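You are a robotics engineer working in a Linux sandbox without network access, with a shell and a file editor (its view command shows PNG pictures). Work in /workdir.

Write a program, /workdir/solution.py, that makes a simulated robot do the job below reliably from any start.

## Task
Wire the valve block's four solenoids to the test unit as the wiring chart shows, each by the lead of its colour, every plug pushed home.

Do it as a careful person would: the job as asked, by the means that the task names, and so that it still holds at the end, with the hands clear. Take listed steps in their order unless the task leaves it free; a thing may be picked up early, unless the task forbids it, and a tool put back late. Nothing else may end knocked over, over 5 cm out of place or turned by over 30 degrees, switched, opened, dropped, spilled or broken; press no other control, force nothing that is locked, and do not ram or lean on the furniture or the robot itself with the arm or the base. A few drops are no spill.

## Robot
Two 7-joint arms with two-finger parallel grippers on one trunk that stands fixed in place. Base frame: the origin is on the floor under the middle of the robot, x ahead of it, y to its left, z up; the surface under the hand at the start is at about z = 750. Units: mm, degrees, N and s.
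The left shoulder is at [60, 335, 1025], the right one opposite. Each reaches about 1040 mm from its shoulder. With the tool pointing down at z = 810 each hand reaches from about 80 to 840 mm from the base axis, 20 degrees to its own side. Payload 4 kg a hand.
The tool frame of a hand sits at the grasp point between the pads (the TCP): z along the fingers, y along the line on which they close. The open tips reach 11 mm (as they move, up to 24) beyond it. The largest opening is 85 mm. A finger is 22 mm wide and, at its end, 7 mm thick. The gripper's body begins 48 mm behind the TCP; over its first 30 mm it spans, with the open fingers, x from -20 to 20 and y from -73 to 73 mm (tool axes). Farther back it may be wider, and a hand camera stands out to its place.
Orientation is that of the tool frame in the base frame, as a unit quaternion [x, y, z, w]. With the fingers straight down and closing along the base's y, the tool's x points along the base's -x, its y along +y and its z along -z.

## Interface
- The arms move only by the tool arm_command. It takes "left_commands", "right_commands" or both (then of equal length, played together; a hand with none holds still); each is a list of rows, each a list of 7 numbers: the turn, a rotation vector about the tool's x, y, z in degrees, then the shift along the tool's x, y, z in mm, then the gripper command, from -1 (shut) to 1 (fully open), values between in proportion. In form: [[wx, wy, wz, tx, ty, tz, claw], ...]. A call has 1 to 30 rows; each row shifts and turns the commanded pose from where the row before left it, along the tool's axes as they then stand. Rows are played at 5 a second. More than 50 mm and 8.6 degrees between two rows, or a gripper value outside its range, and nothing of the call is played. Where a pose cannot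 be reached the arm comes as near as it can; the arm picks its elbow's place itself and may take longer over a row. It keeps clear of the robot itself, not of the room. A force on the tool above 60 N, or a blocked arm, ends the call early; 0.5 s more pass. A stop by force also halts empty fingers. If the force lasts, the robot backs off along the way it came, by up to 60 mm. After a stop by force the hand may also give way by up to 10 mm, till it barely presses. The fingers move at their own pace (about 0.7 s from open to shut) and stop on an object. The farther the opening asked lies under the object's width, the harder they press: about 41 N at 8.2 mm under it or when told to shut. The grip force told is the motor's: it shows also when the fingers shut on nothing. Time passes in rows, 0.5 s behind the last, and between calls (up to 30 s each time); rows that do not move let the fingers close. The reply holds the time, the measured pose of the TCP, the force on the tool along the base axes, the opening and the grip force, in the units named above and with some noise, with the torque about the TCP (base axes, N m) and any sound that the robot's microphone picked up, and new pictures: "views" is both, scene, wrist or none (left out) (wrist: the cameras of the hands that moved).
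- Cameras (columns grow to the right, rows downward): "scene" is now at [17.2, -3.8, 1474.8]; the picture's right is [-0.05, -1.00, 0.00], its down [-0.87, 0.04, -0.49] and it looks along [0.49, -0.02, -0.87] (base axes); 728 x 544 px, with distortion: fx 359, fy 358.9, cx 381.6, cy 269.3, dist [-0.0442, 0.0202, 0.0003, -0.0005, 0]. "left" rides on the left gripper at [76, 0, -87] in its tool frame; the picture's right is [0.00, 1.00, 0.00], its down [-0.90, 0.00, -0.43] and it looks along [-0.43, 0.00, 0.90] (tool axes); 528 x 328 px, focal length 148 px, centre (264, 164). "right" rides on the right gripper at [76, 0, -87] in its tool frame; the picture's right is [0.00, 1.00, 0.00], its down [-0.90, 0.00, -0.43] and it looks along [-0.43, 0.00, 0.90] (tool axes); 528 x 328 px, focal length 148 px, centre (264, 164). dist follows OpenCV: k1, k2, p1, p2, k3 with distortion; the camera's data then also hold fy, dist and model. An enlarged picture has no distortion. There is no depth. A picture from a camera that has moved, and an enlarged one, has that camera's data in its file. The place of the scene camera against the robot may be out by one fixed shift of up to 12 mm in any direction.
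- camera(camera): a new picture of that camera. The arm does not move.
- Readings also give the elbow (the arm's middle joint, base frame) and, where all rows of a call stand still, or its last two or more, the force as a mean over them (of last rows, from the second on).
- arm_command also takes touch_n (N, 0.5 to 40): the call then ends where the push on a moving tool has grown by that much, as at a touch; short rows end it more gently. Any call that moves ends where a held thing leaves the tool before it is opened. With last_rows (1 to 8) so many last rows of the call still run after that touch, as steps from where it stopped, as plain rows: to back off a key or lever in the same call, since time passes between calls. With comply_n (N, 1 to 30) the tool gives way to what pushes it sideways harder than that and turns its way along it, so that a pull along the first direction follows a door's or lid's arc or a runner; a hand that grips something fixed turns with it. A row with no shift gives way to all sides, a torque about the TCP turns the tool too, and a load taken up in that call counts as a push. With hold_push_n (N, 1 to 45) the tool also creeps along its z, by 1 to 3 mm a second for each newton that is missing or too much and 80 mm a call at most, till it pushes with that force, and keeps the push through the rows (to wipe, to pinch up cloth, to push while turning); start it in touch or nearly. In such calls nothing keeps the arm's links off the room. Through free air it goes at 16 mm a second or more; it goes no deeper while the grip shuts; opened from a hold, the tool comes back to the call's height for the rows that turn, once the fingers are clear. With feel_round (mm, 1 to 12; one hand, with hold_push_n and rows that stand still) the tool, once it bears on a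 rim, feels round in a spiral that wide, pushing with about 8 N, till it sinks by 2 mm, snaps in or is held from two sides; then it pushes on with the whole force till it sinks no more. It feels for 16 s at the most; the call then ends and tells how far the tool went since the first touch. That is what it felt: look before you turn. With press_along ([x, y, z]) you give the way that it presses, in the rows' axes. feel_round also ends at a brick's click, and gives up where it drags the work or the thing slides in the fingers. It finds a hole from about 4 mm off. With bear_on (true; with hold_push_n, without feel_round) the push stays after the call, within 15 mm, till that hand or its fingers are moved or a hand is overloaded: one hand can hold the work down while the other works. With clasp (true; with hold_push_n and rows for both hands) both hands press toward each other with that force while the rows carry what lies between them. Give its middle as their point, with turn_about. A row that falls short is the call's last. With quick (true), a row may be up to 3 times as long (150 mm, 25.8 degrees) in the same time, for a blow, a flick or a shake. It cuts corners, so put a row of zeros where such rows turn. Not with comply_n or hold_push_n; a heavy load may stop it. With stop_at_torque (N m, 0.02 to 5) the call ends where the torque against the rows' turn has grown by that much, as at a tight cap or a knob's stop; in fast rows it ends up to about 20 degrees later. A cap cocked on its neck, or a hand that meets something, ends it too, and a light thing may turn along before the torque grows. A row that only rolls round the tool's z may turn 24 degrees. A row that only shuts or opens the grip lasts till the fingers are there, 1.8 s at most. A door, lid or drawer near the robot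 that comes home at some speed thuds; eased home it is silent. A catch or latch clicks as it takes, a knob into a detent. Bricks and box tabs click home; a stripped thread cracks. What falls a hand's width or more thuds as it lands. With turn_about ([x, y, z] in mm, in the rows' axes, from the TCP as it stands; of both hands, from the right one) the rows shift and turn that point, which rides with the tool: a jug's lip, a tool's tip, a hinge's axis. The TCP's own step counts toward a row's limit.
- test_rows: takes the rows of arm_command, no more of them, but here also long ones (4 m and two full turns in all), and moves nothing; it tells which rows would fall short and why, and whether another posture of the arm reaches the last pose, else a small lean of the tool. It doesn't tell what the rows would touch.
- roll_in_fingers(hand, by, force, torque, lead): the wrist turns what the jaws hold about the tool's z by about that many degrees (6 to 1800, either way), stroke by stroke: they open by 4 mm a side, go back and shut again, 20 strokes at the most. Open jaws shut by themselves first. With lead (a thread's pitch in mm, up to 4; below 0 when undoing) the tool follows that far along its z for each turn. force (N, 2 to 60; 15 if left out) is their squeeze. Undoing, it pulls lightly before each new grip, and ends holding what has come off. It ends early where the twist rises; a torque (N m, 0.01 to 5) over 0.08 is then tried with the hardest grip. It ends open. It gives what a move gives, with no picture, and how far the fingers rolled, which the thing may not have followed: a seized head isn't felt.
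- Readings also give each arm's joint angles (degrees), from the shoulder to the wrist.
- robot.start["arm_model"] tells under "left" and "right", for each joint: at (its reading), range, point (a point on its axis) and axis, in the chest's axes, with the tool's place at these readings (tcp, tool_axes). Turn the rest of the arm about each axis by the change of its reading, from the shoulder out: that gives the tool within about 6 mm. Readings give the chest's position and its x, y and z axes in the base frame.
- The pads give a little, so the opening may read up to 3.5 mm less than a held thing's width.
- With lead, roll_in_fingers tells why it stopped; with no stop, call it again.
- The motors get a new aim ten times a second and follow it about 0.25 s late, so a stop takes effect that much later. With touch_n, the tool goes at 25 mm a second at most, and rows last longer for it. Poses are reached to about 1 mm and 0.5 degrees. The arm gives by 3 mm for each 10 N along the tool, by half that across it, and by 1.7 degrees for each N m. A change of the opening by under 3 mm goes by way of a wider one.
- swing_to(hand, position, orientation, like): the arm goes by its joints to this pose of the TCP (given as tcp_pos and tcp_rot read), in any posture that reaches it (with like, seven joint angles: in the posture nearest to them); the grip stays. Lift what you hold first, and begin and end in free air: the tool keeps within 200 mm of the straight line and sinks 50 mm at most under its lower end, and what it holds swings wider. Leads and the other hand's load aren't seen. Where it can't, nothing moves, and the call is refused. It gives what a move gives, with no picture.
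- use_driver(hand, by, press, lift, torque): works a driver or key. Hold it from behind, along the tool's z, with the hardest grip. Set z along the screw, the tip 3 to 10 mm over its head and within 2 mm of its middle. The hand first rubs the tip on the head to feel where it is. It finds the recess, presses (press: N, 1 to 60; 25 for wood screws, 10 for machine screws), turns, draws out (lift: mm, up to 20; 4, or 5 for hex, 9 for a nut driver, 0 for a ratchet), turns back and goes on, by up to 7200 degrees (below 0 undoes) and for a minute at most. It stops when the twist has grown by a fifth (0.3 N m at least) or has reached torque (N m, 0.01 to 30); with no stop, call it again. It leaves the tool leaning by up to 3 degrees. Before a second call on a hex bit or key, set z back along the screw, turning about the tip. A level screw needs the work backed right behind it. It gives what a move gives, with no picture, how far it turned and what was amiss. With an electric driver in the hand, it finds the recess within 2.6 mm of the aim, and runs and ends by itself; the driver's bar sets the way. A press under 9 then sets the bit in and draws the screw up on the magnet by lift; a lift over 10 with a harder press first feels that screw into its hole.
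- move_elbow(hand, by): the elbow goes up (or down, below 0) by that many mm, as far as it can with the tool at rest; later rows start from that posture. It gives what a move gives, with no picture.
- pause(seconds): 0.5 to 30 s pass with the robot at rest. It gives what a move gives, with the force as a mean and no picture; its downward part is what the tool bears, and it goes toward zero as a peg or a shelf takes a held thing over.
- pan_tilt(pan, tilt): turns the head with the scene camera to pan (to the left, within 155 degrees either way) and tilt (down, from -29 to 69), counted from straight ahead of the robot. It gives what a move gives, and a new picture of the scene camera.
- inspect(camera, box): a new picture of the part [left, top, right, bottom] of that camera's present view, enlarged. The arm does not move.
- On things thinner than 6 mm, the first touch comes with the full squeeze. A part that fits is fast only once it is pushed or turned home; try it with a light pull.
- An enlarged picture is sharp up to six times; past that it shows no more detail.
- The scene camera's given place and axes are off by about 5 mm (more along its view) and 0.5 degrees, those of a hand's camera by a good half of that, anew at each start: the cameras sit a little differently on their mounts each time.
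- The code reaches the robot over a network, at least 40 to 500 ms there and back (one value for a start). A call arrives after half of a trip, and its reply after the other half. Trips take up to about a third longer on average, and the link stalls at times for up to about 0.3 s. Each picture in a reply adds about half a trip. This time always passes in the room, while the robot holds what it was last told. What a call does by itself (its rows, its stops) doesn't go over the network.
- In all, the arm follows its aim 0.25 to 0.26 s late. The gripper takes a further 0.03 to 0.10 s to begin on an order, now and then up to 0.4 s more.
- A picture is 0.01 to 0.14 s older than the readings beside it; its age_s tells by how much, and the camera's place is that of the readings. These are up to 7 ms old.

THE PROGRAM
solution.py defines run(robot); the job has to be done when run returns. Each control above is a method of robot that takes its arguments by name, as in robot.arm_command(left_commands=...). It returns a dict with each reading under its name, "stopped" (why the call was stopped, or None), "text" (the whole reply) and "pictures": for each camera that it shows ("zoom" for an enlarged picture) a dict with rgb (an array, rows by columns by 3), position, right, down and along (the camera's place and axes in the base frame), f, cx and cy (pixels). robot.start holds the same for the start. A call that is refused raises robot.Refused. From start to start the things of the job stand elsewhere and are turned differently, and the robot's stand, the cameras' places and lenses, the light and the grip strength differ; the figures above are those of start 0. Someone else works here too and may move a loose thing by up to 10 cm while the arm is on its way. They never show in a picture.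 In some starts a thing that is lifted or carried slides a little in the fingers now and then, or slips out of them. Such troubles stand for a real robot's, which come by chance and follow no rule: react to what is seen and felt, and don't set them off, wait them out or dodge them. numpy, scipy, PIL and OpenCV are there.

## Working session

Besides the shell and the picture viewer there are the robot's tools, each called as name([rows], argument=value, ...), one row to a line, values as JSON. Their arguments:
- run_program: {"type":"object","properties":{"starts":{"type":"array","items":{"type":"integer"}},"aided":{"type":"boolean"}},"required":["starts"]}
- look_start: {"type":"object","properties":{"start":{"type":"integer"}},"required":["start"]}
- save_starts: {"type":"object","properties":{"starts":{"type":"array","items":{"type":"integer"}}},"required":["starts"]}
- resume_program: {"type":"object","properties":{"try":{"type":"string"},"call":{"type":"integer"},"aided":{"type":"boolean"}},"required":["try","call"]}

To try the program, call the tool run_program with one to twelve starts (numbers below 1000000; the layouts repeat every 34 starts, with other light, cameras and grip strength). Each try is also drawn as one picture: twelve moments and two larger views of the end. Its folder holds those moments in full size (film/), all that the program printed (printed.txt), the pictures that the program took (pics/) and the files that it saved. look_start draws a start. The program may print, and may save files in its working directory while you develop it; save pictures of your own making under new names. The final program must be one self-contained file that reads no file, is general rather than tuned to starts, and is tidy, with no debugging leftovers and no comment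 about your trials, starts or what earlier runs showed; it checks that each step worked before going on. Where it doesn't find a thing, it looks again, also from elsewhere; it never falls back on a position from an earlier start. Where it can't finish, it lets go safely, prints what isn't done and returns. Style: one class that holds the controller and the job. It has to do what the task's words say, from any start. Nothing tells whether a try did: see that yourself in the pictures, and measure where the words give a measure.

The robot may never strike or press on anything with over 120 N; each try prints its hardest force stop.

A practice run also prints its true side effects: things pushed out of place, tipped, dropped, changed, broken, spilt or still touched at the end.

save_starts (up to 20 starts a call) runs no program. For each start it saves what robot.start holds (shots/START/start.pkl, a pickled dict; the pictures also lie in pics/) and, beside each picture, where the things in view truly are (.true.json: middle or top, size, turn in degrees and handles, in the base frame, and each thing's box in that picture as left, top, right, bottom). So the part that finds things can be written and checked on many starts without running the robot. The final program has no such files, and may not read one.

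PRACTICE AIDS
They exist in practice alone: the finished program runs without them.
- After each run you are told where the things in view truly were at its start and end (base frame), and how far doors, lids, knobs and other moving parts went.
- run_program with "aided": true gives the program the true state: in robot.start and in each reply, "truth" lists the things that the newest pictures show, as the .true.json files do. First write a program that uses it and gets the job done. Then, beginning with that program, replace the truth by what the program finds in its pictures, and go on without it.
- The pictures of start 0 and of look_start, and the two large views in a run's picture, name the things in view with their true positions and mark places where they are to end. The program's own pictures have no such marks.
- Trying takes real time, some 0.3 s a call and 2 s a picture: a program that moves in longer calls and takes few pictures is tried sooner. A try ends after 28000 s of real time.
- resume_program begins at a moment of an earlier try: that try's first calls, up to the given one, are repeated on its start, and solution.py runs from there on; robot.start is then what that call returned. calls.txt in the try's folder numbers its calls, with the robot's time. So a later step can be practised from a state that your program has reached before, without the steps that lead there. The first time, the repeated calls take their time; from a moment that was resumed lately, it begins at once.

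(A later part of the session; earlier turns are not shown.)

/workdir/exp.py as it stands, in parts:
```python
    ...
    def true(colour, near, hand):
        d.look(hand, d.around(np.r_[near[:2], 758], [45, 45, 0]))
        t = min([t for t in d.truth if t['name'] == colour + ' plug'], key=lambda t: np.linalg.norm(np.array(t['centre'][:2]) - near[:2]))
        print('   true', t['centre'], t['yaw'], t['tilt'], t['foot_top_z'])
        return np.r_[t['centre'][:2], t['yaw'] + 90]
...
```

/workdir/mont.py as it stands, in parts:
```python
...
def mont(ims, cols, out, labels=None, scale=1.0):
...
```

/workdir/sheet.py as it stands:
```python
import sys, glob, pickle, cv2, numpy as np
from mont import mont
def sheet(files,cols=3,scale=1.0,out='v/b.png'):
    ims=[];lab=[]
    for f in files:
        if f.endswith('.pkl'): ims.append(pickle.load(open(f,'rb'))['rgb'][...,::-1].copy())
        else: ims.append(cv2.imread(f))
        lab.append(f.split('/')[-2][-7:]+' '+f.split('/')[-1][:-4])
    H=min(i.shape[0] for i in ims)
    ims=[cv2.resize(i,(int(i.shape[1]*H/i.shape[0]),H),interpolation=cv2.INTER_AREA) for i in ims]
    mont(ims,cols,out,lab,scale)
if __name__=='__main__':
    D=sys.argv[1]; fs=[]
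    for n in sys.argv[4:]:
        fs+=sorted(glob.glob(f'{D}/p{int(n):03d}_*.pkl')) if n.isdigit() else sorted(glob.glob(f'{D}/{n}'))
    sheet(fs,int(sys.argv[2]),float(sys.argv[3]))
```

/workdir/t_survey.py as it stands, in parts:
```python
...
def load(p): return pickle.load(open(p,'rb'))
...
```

```bash
cd /workdir && sed -n 255,600p main.py
```

```text
            spots = (digits + share * (letters - digits)).astype(int)
            ink = np.array([[masks[colour][v - half:v + half, u - half:u + half].mean() for u, v in spots]
                            for colour in COLOURS[:3]])
            rows = [int(row) for row in ink.argmax(1)]
            if len(set(rows)) < 3 or ink.max(1).min() < 0.1:
                return None
            ends.append(rows + list({0, 1, 2, 3} - set(rows)))
        return dict(zip(COLOURS, zip(*ends)))

    # ------------------------------------------------------------ plugs and leads

    def outline_scores(self, pic, mask, middles, axes, bands):
        """How well the mask's border follows the outline of a plug's body, for many poses."""
        eye = np.einsum('ni,nij->nj', pic['position'] - middles, axes)
        total = weights = 0
        for (i, j, k), a, b in itertools.product(((0, 1, 2), (1, 2, 0), (2, 0, 1)), (-1, 1), (-1, 1)):
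            on_outline = (a * eye[:, j] > PLUG[j]) != (b * eye[:, k] > PLUG[k])
            if not on_outline.any():
                continue
            edge = np.zeros((5, 3))
            edge[:, i], edge[:, j], edge[:, k] = np.linspace(-0.75, 0.75, 5), a, b
            edge *= PLUG - 0.35
            across = np.cross(np.eye(3)[i], eye - edge[2])
            length = np.linalg.norm(across, axis=1)
            across *= (np.sign(across @ edge[2]) / length)[:, None]
            offsets = across[:, None, None, None] * np.outer((-1, 1), bands)[:, :, None, None]
            points = np.einsum('nij,nsbpj->nsbpi', axes, edge + offsets) + middles[:, None, None, None]
            inner, outer = self.sample(pic, mask, points).mean((2, 3)).T
            weight = on_outline * PLUG[i] * length / np.linalg.norm(eye - edge[2], axis=1)
            total, weights = total + weight * (inner - outer), weights + weight
        return total / weights

    def fit_outline(self, pic, mask, poses, guess, spread, grain):
        """Searches ever more finely round `guess` for the numbers whose plug fits the mask best."""
        guess, spread = np.array(guess, float), np.array(spread, float)
        grid = np.array(list(itertools.product(np.linspace(-1, 1, 7), repeat=len(guess))))
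        for band in (8 * grain, 4 * grain, 2 * grain, grain, grain):
            band = min(band, 5.0)
            tries = guess + grid * spread
            middles, axes = poses(tries)
            pixel = np.linalg.norm(middles[0] - pic['position']) / pic['f']
            soft = cv2.GaussianBlur(np.asarray(mask, np.float32), (0, 0), max(0.5, band / pixel / 2))
            scores = self.outline_scores(pic, soft, middles, axes, (band, 1.5 * band))
            guess, spread = tries[scores.argmax()], spread * 0.4
        return guess, scores.max()

    def lying(self, tries):
        """Middles and axes of plugs that lie flat on the bench at [x, y, yaw]."""
        return np.c_[tries[:, :2], np.full(len(tries), self.table + PLUG[2])], self.turn('z', tries[:, 2])

    def plugs_in(self, pic, masks, colour):
        """[x, y, yaw] of what looks like a plug's body on the bench; the yaw may be out by 180."""
        size = (max(3, int(11 * pic['f'] / (pic['position'][2] - self.table))),) * 2
        body = cv2.morphologyEx(np.maximum(masks[colour], masks['white']).astype(np.float32), cv2.MORPH_OPEN,
                                cv2.getStructuringElement(cv2.MORPH_ELLIPSE, (size[0] // 3 * 2 + 1,) * 2))
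        tints = {name: cv2.blur(masks[name].astype(np.float32), size) for name in COLOURS[:3]}
        count, pieces, stats, middles = cv2.connectedComponentsWithStats((cv2.blur(body, size) > 0.85).astype(np.uint8))
        plugs = []
        for k in range(1, count):
            tinted = [name for name, tint in tints.items() if tint[pieces == k].mean() > 0.08] or ['white']
            if colour in tinted and stats[k, 4] < 8 * size[0] ** 2:
                x, y, _ = self.unproject(pic, middles[k], self.table + PLUG[2])
                plug, score = max((self.fit_outline(pic, mask, self.lying, (x, y, 0), (5, 5, 77), 1.0)
                                   for mask in (masks[colour], body)), key=lambda fit: fit[1])
                if score > 0.3:
                    plugs.append(plug)
        return plugs

    def plan_view(self, pics):
        """The scene pictures' colour masks as one picture seen from straight above, a pixel a mm."""
        eye, middle = pics[0]['position'], (self.units[0][0] + self.units[1][0]) / 2
        plan = dict(position=eye, right=np.array([0, -1.0, 0]), down=np.array([-1.0, 0, 0]), along=-UP,
                    f=eye[2] - self.table - 2, cx=middle[1] + 560 - eye[1], cy=middle[0] + 140 - eye[0])
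        points = self.unproject(plan, np.moveaxis(np.mgrid[:560, :1120][::-1], 0, -1), self.table + 2)
        layers = [self.colour_masks(pic) for pic in pics]
        masks = {name: np.max([self.sample(pic, masks[name], points) for pic, masks in zip(pics, layers)], 0)
                 for name in layers[0]}
        mat = cv2.erode((masks['mat'] > 0.5).astype(np.uint8), np.ones((15, 15)))
        bench = cv2.fillConvexPoly(np.zeros_like(mat), cv2.convexHull(cv2.findNonZero(mat)), 1)
        covered = np.zeros(points.shape[:2], np.uint8)
        for origin, axes, low, high in self.boxes():
            corners = self.around(origin + axes @ (low + high) / 2, (high - low) / 2 + 3, axes)
            cv2.fillConvexPoly(covered, cv2.convexHull(self.project(plan, corners).astype(np.int32)), 1)
        bench = cv2.dilate(bench, np.ones((17, 17))) > covered
        return dict(plan, bench=bench, covered=covered > 0, masks={name: mask * bench for name, mask in masks.items()})

    @staticmethod
    def grid_graph(cost):
        """Each pixel joined to its eight neighbours, at the pixels' mean cost."""
        index = np.arange(cost.size).reshape(cost.shape)
        pairs = [(index[:, :-1], index[:, 1:], 1), (index[:-1], index[1:], 1),
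                 (index[:-1, :-1], index[1:, 1:], 1.414), (index[:-1, 1:], index[1:, :-1], 1.414)]
        start, end = (np.concatenate([pair[k].ravel() for pair in pairs]) for k in (0, 1))
        length = np.concatenate([np.full(pair[0].size, pair[2]) for pair in pairs])
        return csr_matrix((length * (cost.flat[start] + cost.flat[end]) / 2, (start, end)), (cost.size,) * 2)

    def trace(self, plan, colour):
        """A lead's course from its left end to its right, and the plug seen at each end (or None)."""
        masks, own = plan['masks'], plan['masks'][colour]
        hiding = (np.max([masks[other] for other in COLOURS], 0) > 0.3) | plan['covered']
        soft = cv2.GaussianBlur(own, (0, 0), 1.0)
        cost = (1 + np.where(hiding, 4, 20) * np.clip(1 - soft / 0.8, 0, 1))[::2, ::2]
        graph = self.grid_graph(cost)

        def node(point):
            u, v = np.clip(np.round(self.project(plan, point) / 2), 0, np.array(cost.shape[::-1]) - 1)
            return int(v * cost.shape[1] + u)

        def course(back, end):
            nodes = [end]
            while back[nodes[-1]] >= 0:
                nodes.append(back[nodes[-1]])
            return np.array(nodes[::-1])

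        def far_end(start):
            _, pieces = cv2.connectedComponents(cv2.dilate((own > 0.5).astype(np.uint8), np.ones((19, 19)))[::2, ::2])
            costs, back = dijkstra(graph, False, start, True)
            seen = (own[::2, ::2] > 0.5).ravel()
            near = np.unique(pieces.flat[seen & (costs < 200)])
            return course(back, np.argmax(costs * (seen & np.isin(pieces.ravel(), near))))

        fixed = [(node(self.home(*end)[0]), None) for end in sorted(self.seated) if end[0] == colour]
        loose = [(node([*plug[:2], self.table + PLUG[2]]), plug) for plug in self.plugs_in(plan, masks, colour)]
        options = []
        for (start, first), (end, last) in (itertools.product(fixed, fixed[1:] or loose) if fixed
                                            else itertools.combinations(loose, 2)):
            nodes = course(dijkstra(graph, False, start, True)[1], end)
            gaps, length = 2 * np.sum(cost.flat[nodes] > 15), 2.2 * len(nodes)
            if gaps < 70 and length > 60:
                options.append((gaps + 0.1 * abs(length - LEAD_LENGTH), nodes, [first, last]))
        if options:
            _, nodes, plugs = min(options, key=lambda option: option[0])
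        else:
            starts = fixed or loose
            if not starts and own.max() > 0.5:
                starts = [(far_end(np.argmax(cv2.blur(own, (101, 101))[::2, ::2] * own[::2, ::2]))[-1], None)]
            found = [(far_end(start), [plug, None]) for start, plug in starts]
            nodes, plugs = max(found, key=lambda option: len(option[0]), default=((), None))
            if len(nodes) < 50:
                return None
        pixels = np.stack(np.unravel_index(nodes, cost.shape)[::-1], -1) * 2.0
        return self.lead_from(colour, self.unproject(plan, pixels, self.table + 2)[:, :2], plugs)

    def lead_from(self, colour, line, plugs):
        """The lead with its course evened out to 5 mm steps and its end k meant for unit k."""
        smooth = cv2.blur(line, (1, 5), borderType=cv2.BORDER_REPLICATE)
        along = np.r_[0, np.cumsum(np.linalg.norm(np.diff(smooth, axis=0), axis=1))]
        line = np.stack([np.interp(np.linspace(0, along[-1], int(along[-1] / 5) + 1), along, v) for v in smooth.T], -1)
        for plug, inward in zip(plugs, (line[7], line[-8])):
            if plug is not None:
                toward_cable = (inward - plug[:2]) @ self.turn('z', plug[2])[:2, 0] > 0
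                plug[2] = (plug[2] + 180 * toward_cable + 180) % 360 - 180
        if (colour, 0) not in self.seated and ((colour, 1) in self.seated or line[0, 1] < line[-1, 1]):
            line, plugs = line[::-1], plugs[::-1]
        return SimpleNamespace(colour=colour, line=line, plugs=plugs)

    # --------------------------------------------------------------------- moving

    def pose(self, hand):
        return (np.array(self.state[f'{hand}_tcp_pos'], float),
                Rotation.from_quat(self.state[f'{hand}_tcp_rot']).as_matrix())

    def opening(self, hand):
        return self.state[f'{hand}_opening']

    def note(self, reply):
        """Keeps a reply's readings; tells whether the call ran to its end."""
        self.state = reply
        self.heard += str(reply.get('heard') or '')
        return not reply['stopped']

    def play(self, rows, **options):
        commands = {f'{hand}_commands': [[*map(float, row), self.claw[hand]] for row in rows[hand]] for hand in rows}
        return self.note(self.robot.arm_command(**commands, **options))

    def move(self, targets, step=40.0, **options):
        """Takes the hands in straight lines to their (place, axes); False if something stopped them."""
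        ways = {}
        for hand, (place, axes) in targets.items():
            start, now = self.pose(hand)
            ways[hand] = now.T @ (place - start), Rotation.from_matrix(now.T @ axes).as_rotvec(degrees=True)
        count = max(max(np.linalg.norm(shift) / step, np.linalg.norm(turn) / 8) for shift, turn in ways.values())
        count = min(int(count) + 1, 29)
        rows = {hand: [np.r_[turn, Rotation.from_rotvec(-turn * k / count, degrees=True).apply(shift)] / count
                       for k in range(count)] + [np.zeros(6)] for hand, (shift, turn) in ways.items()}
        return self.play(rows, **options)

    def go(self, hand, place, axes, within=3.0, **options):
        """Moves one hand and corrects what is left; False if it is stopped or cannot get there."""
        for _ in range(4):
            if not self.move({hand: (place, axes)}, **options):
                return False
            reached, now = self.pose(hand)
            miss = max(np.linalg.norm(reached - place), np.degrees(Rotation.from_matrix(now.T @ axes).magnitude()))
            if miss < within:
                return True
        return miss < within + 2

    def shift(self, hand, by, **options):
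        place, axes = self.pose(hand)
        return self.move({hand: (place + by, axes)}, **options)

    def grip(self, hand, width):
        self.claw[hand] = width / 42.6 - 1
        self.play({hand: np.zeros((1, 6))})

    def park(self, hand):
        """Lifts the hand clear and takes it out of the scene camera's way."""
        place, axes = self.pose(hand)
        if place[2] < self.table + 150:
            self.shift(hand, -axes[:, 2] * (self.table + 150 - place[2]))
        if not self.go(hand, np.array(PARK[hand][0]), self.hand_axes(PARK[hand][1]), within=15):
            self.unwind(hand)

    def unwind(self, hand):
        """Parks the hand with its arm in a posture that leaves the wrist room to turn."""
        place, yaw = PARK[hand]
        orientation = Rotation.from_matrix(self.hand_axes(yaw)).as_quat().tolist()
        self.note(self.robot.swing_to(hand=hand, position=list(place), orientation=orientation, like=POSTURE))

    def turn_head(self, pan, tilt):
        self.head = pan, tilt
        self.views['scene'] = self.robot.pan_tilt(pan=pan, tilt=tilt)['pictures']['scene']

    # -------------------------------------------------------- getting to know the bench

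    def find_units(self):
        """Finds both rows of sockets from the head, then measures them closely with the hands."""
        for pan, tilt in HEAD_VIEWS:
            self.turn_head(pan, tilt)
            pics = [self.look('scene', self.around([580, y, self.table + 40], [190, 260, 0])) for y in (230, -230)]
            rows = self.find_rows(pics, (380, -500), (780, 500), 1.0, 2)
            if len(rows) == 2:
                break
        else:
            raise self.Stuck('the sockets were not found')
        front = self.around(np.zeros(3), [0, 12, 12]) + UP * 25
        rows.sort(key=lambda row: -sum(self.sample(pic, pic['rgb'][..., 2] > 1.3 * pic['rgb'][..., 0],
                                                   self.row_sockets(row)[:, None] + front).sum() for pic in pics))
        order = sorted((0, 1), key=lambda unit: -rows[unit][1])
        measured = self.measure_rows({hand: rows[unit] for hand, unit in zip(HANDS, order)})
        measured = [measured[HANDS[order.index(unit)]] for unit in (0, 1)]
        self.units = [(row[:3], self.turn('z', row[3])) for row in measured]
        self.table = np.mean([row[2] for row in measured]) - SOCKET_HEIGHT
        seen = [(pic, row, self.rim_pixels(pic, rough)) for pic in pics for rough, row in zip(rows, measured)]
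        self.mount['scene'] = least_squares(lambda change: np.concatenate(
            [self.rim_misses(pic, change, row, rims).ravel() / 0.5 for pic, row, rims in seen if rims]
            + [change[:3] / 8, change[3:] / 0.4]), np.zeros(6), loss='soft_l1').x

    def measure_rows(self, rows):
        """Each hand looks at its row from several sides, which also shows how its camera sits."""
        sightings = {hand: [] for hand in rows}
        for count, (yaw, lean, distance) in enumerate(HAND_VIEWS):
            if count >= 5 and all(len(seen) >= 4 for seen in sightings.values()):
                break
            views = {hand: self.hand_axes(row[3] + yaw * (1 if hand == 'left' else -1), lean)
                     for hand, row in rows.items()}
            self.move({hand: (rows[hand][:3] - axes @ (EYE + GAZE * distance), axes) for hand, axes in views.items()})
            for hand, row in rows.items():
                pic = self.look(hand, self.around(row[:3], [15, 110, 20], self.turn('z', row[3])))
                for near in self.find_rows([pic], row[:2] - [40, 115], row[:2] + [40, 115], 0.5, 1):
                    rims = self.rim_pixels(pic, near)
                    if len(rims) >= 3:
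                        sightings[hand].append((pic, rims))
                        rows[hand] = near
        for hand, seen in sightings.items():
            if len(seen) < 2:
                raise self.Stuck('the sockets could not be measured')
            rows[hand], self.mount[hand] = self.fit_row(rows[hand], seen)
        for hand in rows:
            self.park(hand)
        return rows

    def read_chart(self):
        behind = (self.units[0][0] + self.units[1][0]) / 2 + [240, 0, 90]
        for (pan, tilt), side in itertools.product(HEAD_VIEWS, (0, 150, -150)):
            if (pan, tilt) != HEAD_VIEWS[0]:
                self.turn_head(pan, tilt - 10)
            self.chart = self.chart_in(self.look('scene', self.around(behind + [0, side, 0], [0, 330, 110])))
            if self.chart:
                return
        raise self.Stuck('the wiring chart could not be read')

    def survey(self):
        """The plan of the bench with the leads that show on it."""
        middle = (self.units[0][0] + self.units[1][0]) / 2 * [1, 1, 0] + [-130, 0, self.table]
        for pan, tilt in HEAD_VIEWS:
            if self.head != (pan, tilt):
                self.turn_head(pan, tilt)
            plan = self.plan_view([self.look('scene', self.around(middle + [0, y, 0], [240, 265, 0]))
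                                   for y in (245, -245)])
            leads = {colour: self.trace(plan, colour) for colour in COLOURS}
            if all(leads[colour] or not self.loose_ends(colour) for colour in COLOURS):
                break
        plan['leads'] = [lead for lead in leads.values() if lead]
        return plan

    # ------------------------------------------------------------------- planning

    def loose_ends(self, colour):
        return [unit for unit in (0, 1) if (colour, unit) not in self.seated]

    @staticmethod
    def hand_points():
        """Points on the outside of a half-open hand and its camera, in its tool frame."""
        points = [(x * (11 if h < 35 else 20), y * np.interp(h, (0, 20, 38, 51, 94), (22, 28, 34, 46, 67)), TIP - h)
                  for h in (0, 12, 25, 38, 51, 65, 80, 94) for x in (-1, 0, 1) for y in (-1, -0.6, 0.6, 1)]
        return np.r_[points, Wiring.around(EYE, [20, 25, 20]), Wiring.around([0, 0, -100], [35, 35, 10])]

    def clearance(self, places, axes, boxes):
        """How far the hand keeps from the boxes at each pose and on its way down to it."""
        points = places[:, None] + np.einsum('nij,pj->npi', axes, self.hand_points())
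        nearest = np.full(len(places), np.inf)
        for origin, frame, low, high in boxes:
            local = (points - origin) @ frame
            outside = np.maximum(np.maximum(low - local, 0) * [1, 1, 0], local - high)
            nearest = np.minimum(nearest, np.linalg.norm(outside, axis=2).min(1))
        return nearest

    def obstacles(self, plan, lead):
        """Boxes round all that is solid on the bench, other than this lead."""
        boxes = self.boxes()
        for other in plan['leads']:
            for plug in other.plugs:
                if other is not lead and plug is not None:
                    middle, axes = self.lying(plug[None])
                    boxes.append((middle[0], axes[0], -PLUG - [BOOT, 0, 0], PLUG + [NOSE, 0, 0]))
        things = cv2.morphologyEx((plan['bench'] & (plan['masks']['mat'] < 0.5)).astype(np.uint8),
                                  cv2.MORPH_OPEN, np.ones((11, 11)))
        lines = np.concatenate([other.line for other in plan['leads']])
        for u, v, width, height, _ in cv2.connectedComponentsWithStats(things)[2][1:]:
            middle = self.unproject(plan, (u + width / 2, v + height / 2), self.table)
            if max(width, height) < 130 and np.linalg.norm(lines - middle[:2], axis=1).min() > 20:
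                half = np.array([height / 2, width / 2, 35])
                boxes.append((middle, np.eye(3), -half, half))
        return boxes

    def grasp_poses(self, plugs, gap=2.0):
        """Hand poses that take lying plugs by their sides, the finger tips `gap` above the bench."""
        middles, frames = self.lying(plugs)
        lean = np.radians(LEAN)
        rise = gap + TIP * np.cos(lean) + 11 * np.sin(lean) - PLUG[2]
        return middles + frames @ [-2 - rise * np.tan(lean), 0, rise], frames @ self.hand_axes(0, LEAN)

    def is_free(self, plug, boxes):
        return plug is not None and self.clearance(*self.grasp_poses(plug[None]), boxes)[0] > 3
```

View /workdir/start0/pics/000_scene.png

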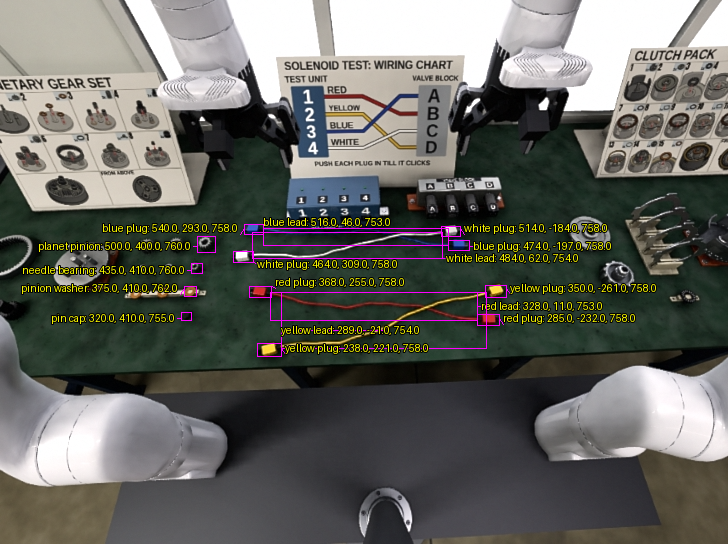

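```bash
cd /workdir && cat > t_list.py <<'E'
import json,numpy as np
for s in range(20):
    T=json.load(open(f'shots/{s}/pics/000_scene.true.json'))['things']
    u=[t for t in T if 'test unit' in t['name'] or 'valve block' in t['name']]
    out=[]
    for c in ('red','yellow','blue','white'):
        P=sorted([t for t in T if t['name']==c+' plug'],key=lambda t:-t['centre'][1])
        out.append(c[0]+' '+' '.join(f"({t['centre'][0]:.0f},{t['centre'][1]:.0f},{(t['yaw']+90+180)%360-180:.0f}{'' if abs(t['centre'][2]-758)<1 else ' z%.0f'%t['centre'][2]})" for t in P))
    print(s,[ (t['name'][:4],[round(v) for v in t['centre'][:2]],round(t['yaw'])) for t in u][:2],' | '.join(out))
E
python3 t_list.py; python3 - <<'E'
import json
T=json.load(open('/workdir/shots/0/pics/000_scene.true.json'))
print(T.keys())
for t in T['things'][:6]: print(t)
print([t['name'] for t in T['things']])
E
```

```text
0 [] r (368,255,80) (285,-232,-95) | y (238,221,104) (350,-261,-78) | b (540,293,87) (474,-197,-93) | w (464,309,97) (514,-184,-82)
1 [] r (286,319,97) (315,-171,-95) | y (355,233,81) (277,-256,-96) | b (478,93,80) (426,-398,-95) | w (475,187,89) (467,-309,-91)
2 [] r (513,-21,82) (417,-507,-100) | y (530,192,80) (425,-291,-100) | b (427,130,102) (533,-350,-78) | w (481,103,94) (480,-391,-89)
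3 [] r (282,185,86) (247,-309,-94) | y (367,73,90) (475,-393,-87) | b (505,194,90) (507,-302,-90) | w (457,155,82) (386,-336,-91)
4 [] r (359,20,87) (334,-476,-93) | y (486,211,98) (556,-280,-82) | b (411,95,92) (429,-400,-88) | w (537,130,73) (533,-340,-73)
5 [] r (238,256,90) (234,-240,-90) | y (289,154,96) (342,-340,-84) | b (332,234,96) (384,-259,-84) | w (431,98,93) (460,-397,-87)
6 [] r (524,167,82) (385,-310,-97) | y (332,327,84) (281,-166,-96) | b (409,198,108) (516,-281,-78) | w (499,303,92) (519,-191,-88)
7 [] r (379,274,95) (424,-220,-85) | y (279,178,98) (346,-314,-82) | b (401,127,90) (385,-369,-92) | w (507,128,92) (525,-368,-88)
8 [] r (270,243,87) (247,-252,-93) | y (426,292,81) (349,-198,-99) | b (355,227,89) (397,-257,-96) | w (426,154,87) (400,-341,-92)
9 [] r (321,202,102) (409,-284,-84) | y (328,356,100) (383,-138,-88) | b (482,374,98) (553,-117,-82) | w (480,240,96) (533,-253,-84)
10 [] r (344,269,96) (392,-224,-84) | y (430,194,95) (496,-288,-94) | b (479,269,82) (443,-222,-93) | w (532,221,85) (473,-270,-102)
11 [] r (519,119,88) (502,-377,-92) | y (392,226,88) (371,-269,-92) | b (482,190,89) (472,-306,-91) | w (589,301,90) (585,-195,-90)
12 [] r (275,316,87) (253,-179,-93) | y (445,371,97) (511,-116,-84) | b (411,234,90) (412,-262,-90) | w (508,345,109) (446,-138,-100)
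13 [] r (310,164,87) (280,-332,-93) | y (423,244,85) (501,-237,-81) | b (509,77,53) (457,-394,-91) | w (468,174,70) (375,-307,-101)
14 [] r (382,160,60) (349,-306,-90) | y (301,294,84) (411,-158,-90) | b (399,282,97) (460,-210,-83) | w (530,158,99) (610,-332,-81)
15 [] r (404,247,87) (377,-242,-103) | y (342,140,95) (407,-343,-95) | b (542,64,80) (450,-423,-101) | w (465,155,85) (540,-304,-100)
16 [] r (312,260,89) (301,-236,-91) | y (409,267,92) (428,-228,-88) | b (484,204,88) (482,-290,-91) | w (486,34,104) (593,-450,-71)
17 [] r (281,134,88) (265,-361,-92) | y (309,249,97) (370,-244,-84) | b (374,153,90) (378,-343,-90) | w (423,176,91) (430,-320,-89)
18 [] r (358,314,80) (276,-176,-100) | y (414,318,92) (428,-177,-88) | b (471,107,92) (511,-384,-86) | w (456,173,79) (482,-316,-85)
19 [] r (411,71,91) (419,-425,-89) | y (306,264,96) (353,-228,-84) | b (348,247,85) (296,-238,-81) | w (459,260,96) (508,-233,-84)
dict_keys(['time_s', 'things'])
{'name': 'red lead', 'centre': [328.0, 11.0, 753.0], 'corners': [[286.0, -211.0, 758.0], [286.0, -211.0, 758.0], [365.0, 235.0, 758.0], [365.0, 235.0, 758.0]], 'top_z': 758.0, 'box': [270, 292, 477, 320]}
{'name': 'red plug', 'centre': [368.0, 255.0, 758.0], 'size': [18.0, 16.0, 46.0], 'yaw': -10.0, 'tilt': 90, 'foot_top_z': [750.0, 766.0], 'box': [249, 286, 271, 297]}
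{'name': 'red plug', 'centre': [285.0, -232.0, 758.0], 'size': [18.0, 16.0, 46.0], 'yaw': 175.0, 'tilt': 90, 'foot_top_z': [750.0, 766.0], 'box': [477, 314, 499, 325]}
{'name': 'yellow lead', 'centre': [289.0, -21.0, 754.0], 'corners': [[243.0, 201.0, 758.0], [346.0, -240.0, 758.0], [346.0, -240.0, 758.0], [243.0, 201.0, 758.0]], 'top_z': 758.0, 'box': [281, 292, 486, 348]}
{'name': 'yellow plug', 'centre': [238.0, 221.0, 758.0], 'size': [18.0, 16.0, 46.0], 'yaw': 14.0, 'tilt': 90, 'foot_top_z': [750.0, 766.0], 'box': [257, 343, 281, 356]}
{'name': 'yellow plug', 'centre': [350.0, -261.0, 758.0], 'size': [18.0, 16.0, 46.0], 'yaw': -168.0, 'tilt': 90, 'foot_top_z': [750.0, 766.0], 'box': [485, 285, 506, 297]}
['red lead', 'red plug', 'red plug', 'yellow lead', 'yellow plug', 'yellow plug', 'blue lead', 'blue plug', 'blue plug', 'white lead', 'white plug', 'white plug', 'needle bearing', 'planet pinion', 'pinion washer', 'pin cap']
```

```bash
cd /workdir && cat mont.py && python3 - <<'E'
import cv2,numpy as np
from mont import mont
ims=[]
for s in range(20):
    im=cv2.imread(f'shots/{s}/pics/000_scene.png')
    ims.append(im[130:400,110:650])
mont(ims,4,'v/b.png',list(range(20)),0.9)
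E
```

```text
import cv2, numpy as np, sys
def mont(ims, cols, out, labels=None, scale=1.0):
    ims=[cv2.imread(i) if isinstance(i,str) else i for i in ims]
    ims=[cv2.cvtColor(i,cv2.COLOR_GRAY2BGR) if i.ndim==2 else i for i in ims]
    H=max(i.shape[0] for i in ims); W=max(i.shape[1] for i in ims)
    rows=(len(ims)+cols-1)//cols
    M=np.zeros((rows*H,cols*W,3),np.uint8)
    for k,i in enumerate(ims):
        r,c=divmod(k,cols); M[r*H:r*H+i.shape[0],c*W:c*W+i.shape[1]]=i
        if labels: cv2.putText(M,str(labels[k]),(c*W+4,r*H+18),0,0.6,(0,255,255),2)
    if scale!=1: M=cv2.resize(M,None,fx=scale,fy=scale,interpolation=cv2.INTER_AREA)
    cv2.imwrite(out,M)
```

View /workdir/v/b.png

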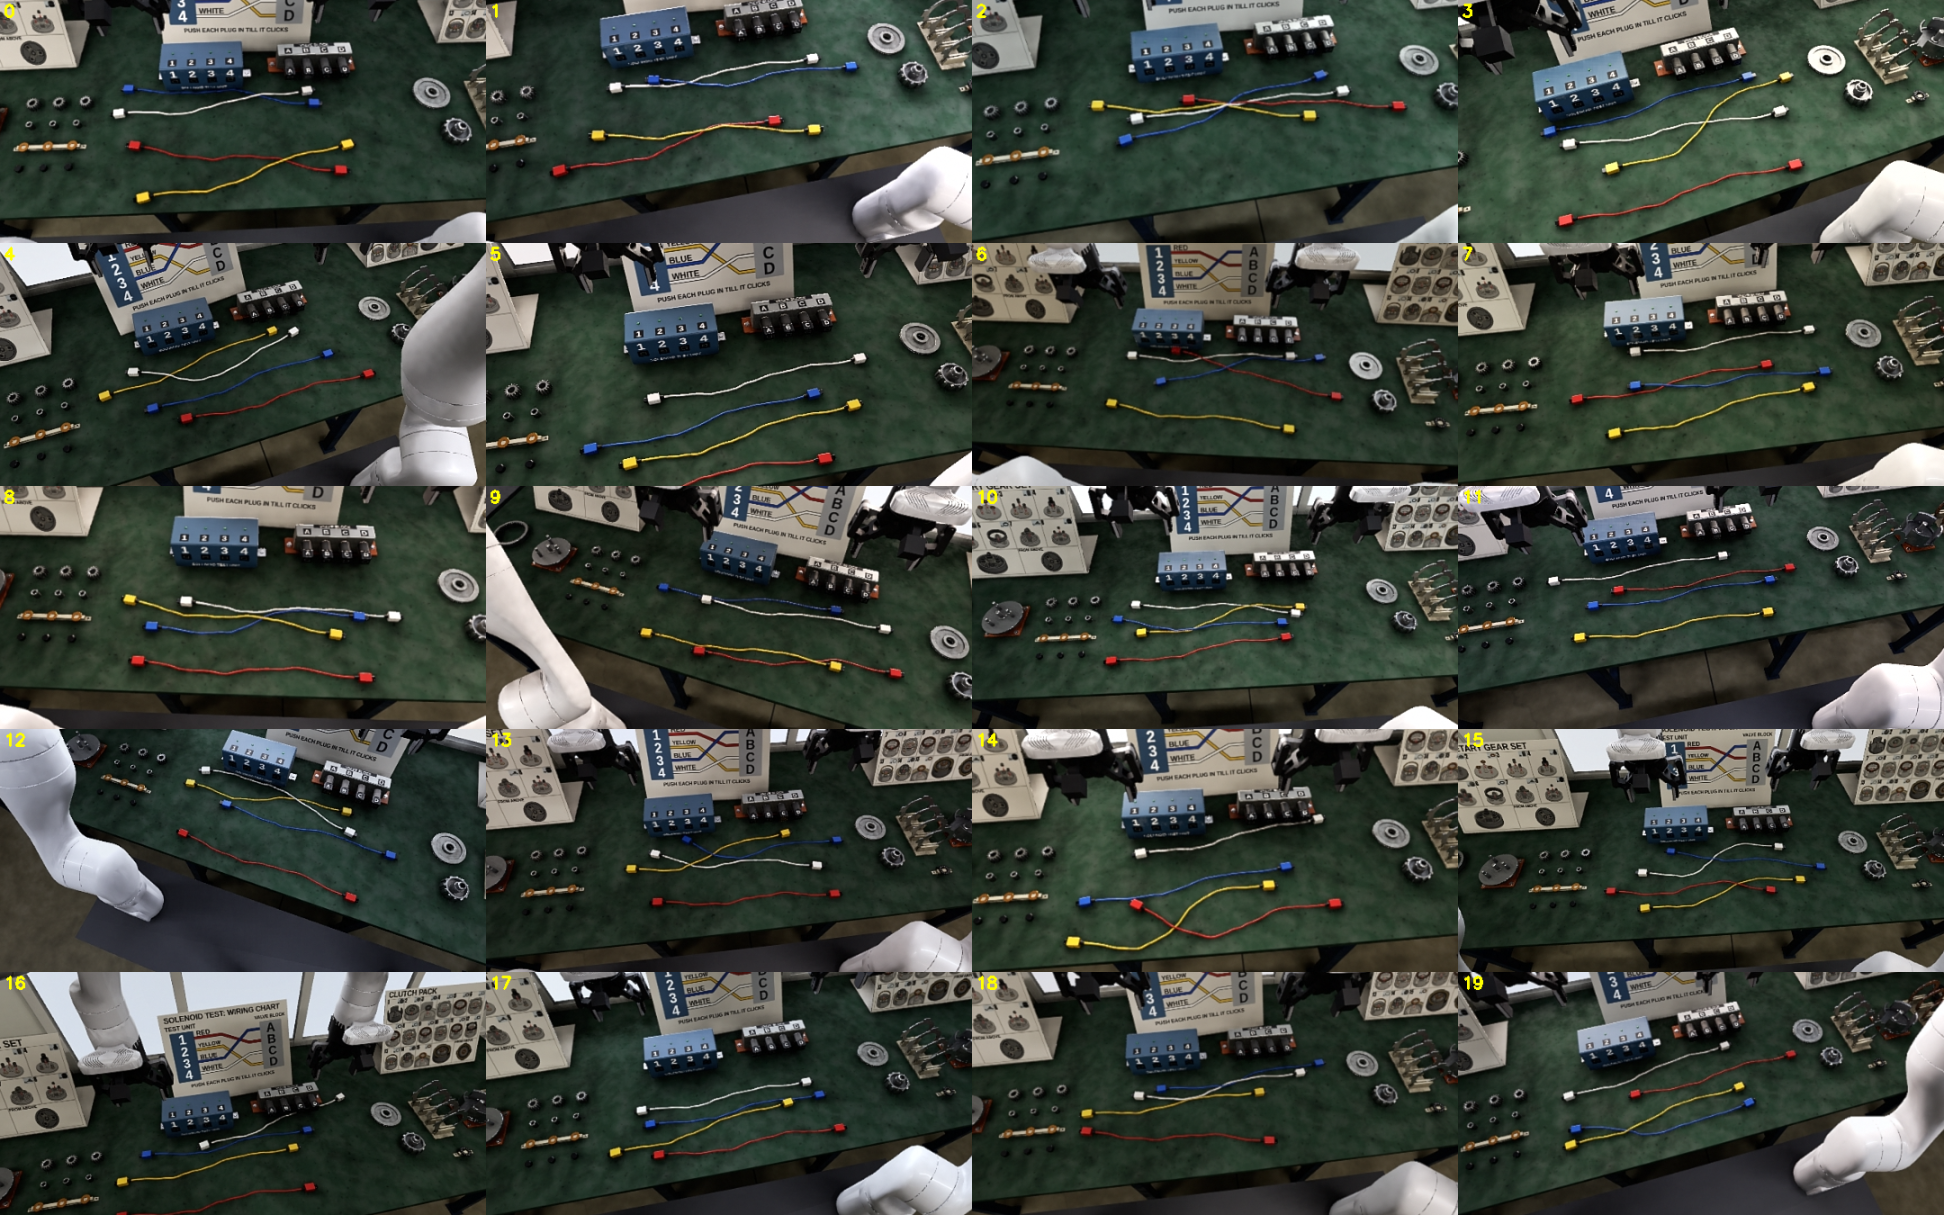

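```bash
cd /workdir && ls runs/008_start11/*carried* runs/008_start2/*carried* runs/007_start5/*carried* | wc -l; python3 - <<'E'
import glob
from sheet import sheet
fs=sorted(glob.glob('runs/008_start11/*carried.pkl'))[:4]+sorted(glob.glob('runs/008_start3/*carried.pkl'))[:4]+sorted(glob.glob('runs/007_start5/*carried.pkl'))[:4]
sheet(fs,4,0.9)
E
grep -h INHAND runs/008_start11/log.txt runs/008_start3/log.txt | head -40
```

```text
24
INHAND grasp [-2.1 -0.  20.6] true-belief [ 1.5  0.1 -0.4] tilt 90 yaw 179.0 size [18.0, 16.0, 46.0]
INHAND carried [-2.1 -0.  20.6] true-belief [ 1.1 -0.4  0.3] tilt 94 yaw -91.0 size [18.0, 16.0, 46.0]
INHAND grasp [-1.7  0.  24.1] true-belief [ 1.   0.2 -0.2] tilt 90 yaw 0.0 size [18.0, 16.0, 46.0]
INHAND carried [-1.7  0.  24.1] true-belief [ 1.  -0.1 -0.2] tilt 90 yaw -90.0 size [18.0, 16.0, 46.0]
INHAND grasp [-1.9 -0.  20.5] true-belief [ 1.9  0.1 -0.5] tilt 90 yaw -2.0 size [18.0, 16.0, 46.0]
INHAND carried [-1.9 -0.  20.5] true-belief [ 3.1 -0.2  2.2] tilt 101 yaw -90.0 size [18.0, 16.0, 46.0]
INHAND grasp [-2.5  0.  20.2] true-belief [ 2.4  0.2 -0.6] tilt 90 yaw 176.0 size [18.0, 16.0, 46.0]
INHAND carried [-2.5  0.  20.2] true-belief [ 2.1  0.3 -0.9] tilt 90 yaw -91.0 size [18.0, 16.0, 46.0]
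INHAND grasp [-2.1 -0.  20. ] true-belief [ 1.8  0.1 -0.4] tilt 90 yaw 178.0 size [18.0, 16.0, 46.0]
INHAND carried [-2.1 -0.  20. ] true-belief [ 2.1  0.4 -0.1] tilt 90 yaw -91.0 size [18.0, 16.0, 46.0]
INHAND grasp [-2.3 -0.  21. ] true-belief [ 1.5  0.3 -0.4] tilt 90 yaw -17.0 size [18.0, 16.0, 46.0]
INHAND carried [-2.3 -0.  21. ] true-belief [ 0.8  0.  -0.4] tilt 90 yaw -90.0 size [18.0, 16.0, 46.0]
INHAND grasp [-2.3  0.  21. ] true-belief [ 0.8 -0.2 -0.2] tilt 90 yaw -11.0 size [18.0, 16.0, 46.0]
INHAND carried [-2.3  0.  21. ] true-belief [ 1.  -0.5 -0.2] tilt 92 yaw -90.0 size [18.0, 16.0, 46.0]
INHAND grasp [-1.6  0.  21.1] true-belief [-0.4 -0.   0.1] tilt 90 yaw 178.0 size [18.0, 16.0, 46.0]
INHAND carried [-1.6  0.  21.1] true-belief [ 0.2  0.3 -0.4] tilt 94 yaw -90.0 size [18.0, 16.0, 46.0]
INHAND grasp [-1.8 -0.  20.3] true-belief [ 1.7 -0.2  0.1] tilt 90 yaw -156.0 size [18.0, 16.0, 46.0]
INHAND carried [-1.8 -0.  20.3] true-belief [ 1.9 -0.2  0.8] tilt 90 yaw -90.0 size [18.0, 16.0, 46.0]
INHAND grasp [-1.9  0.  20.5] true-belief [ 2.7 -0.2 -0.1] tilt 90 yaw 5.0 size [18.0, 16.0, 46.0]
INHAND carried [-1.9  0.  20.5] true-belief [ 1.7 -0.6 -0.6] tilt 89 yaw -89.0 size [18.0, 16.0, 46.0]
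INHAND grasp [-1.9 -0.  24.5] true-belief [ 1.8 -0.3 -1. ] tilt 87 yaw -106.0 size [18.0, 16.0, 46.0]
INHAND carried [-1.9 -0.  24.5] true-belief [ 1.5  0.1 -0.8] tilt 87 yaw -90.0 size [18.0, 16.0, 46.0]
INHAND grasp [-1.5 -0.  24.4] true-belief [ 7.8  0.2 -6.5] tilt 97 yaw -84.0 size [18.0, 16.0, 46.0]
INHAND carried [-1.5 -0.  24.4] true-belief [ 6.8  0.5 -7. ] tilt 97 yaw -89.0 size [18.0, 16.0, 46.0]
INHAND grasp [-2.2  0.  24.4] true-belief [ 4.9  0.1 -3.8] tilt 94 yaw -86.0 size [18.0, 16.0, 46.0]
INHAND carried [-2.2  0.  24.4] true-belief [ 5.3 -0.3 -3.3] tilt 94 yaw -90.0 size [18.0, 16.0, 46.0]
INHAND grasp [-2.4  0.  20.4] true-belief [ 2.9 -0.3 -0.2] tilt 90 yaw -13.0 size [18.0, 16.0, 46.0]
INHAND carried [-2.4  0.  20.4] true-belief [ 2.2  0.1 -0.2] tilt 90 yaw -89.0 size [18.0, 16.0, 46.0]
INHAND grasp [-2.1  0.  20.7] true-belief [ 2.9 -0.1 -0.2] tilt 90 yaw 178.0 size [18.0, 16.0, 46.0]
INHAND carried [-2.1  0.  20.7] true-belief [ 3.5 -0.1 -0.8] tilt 90 yaw -91.0 size [18.0, 16.0, 46.0]
```

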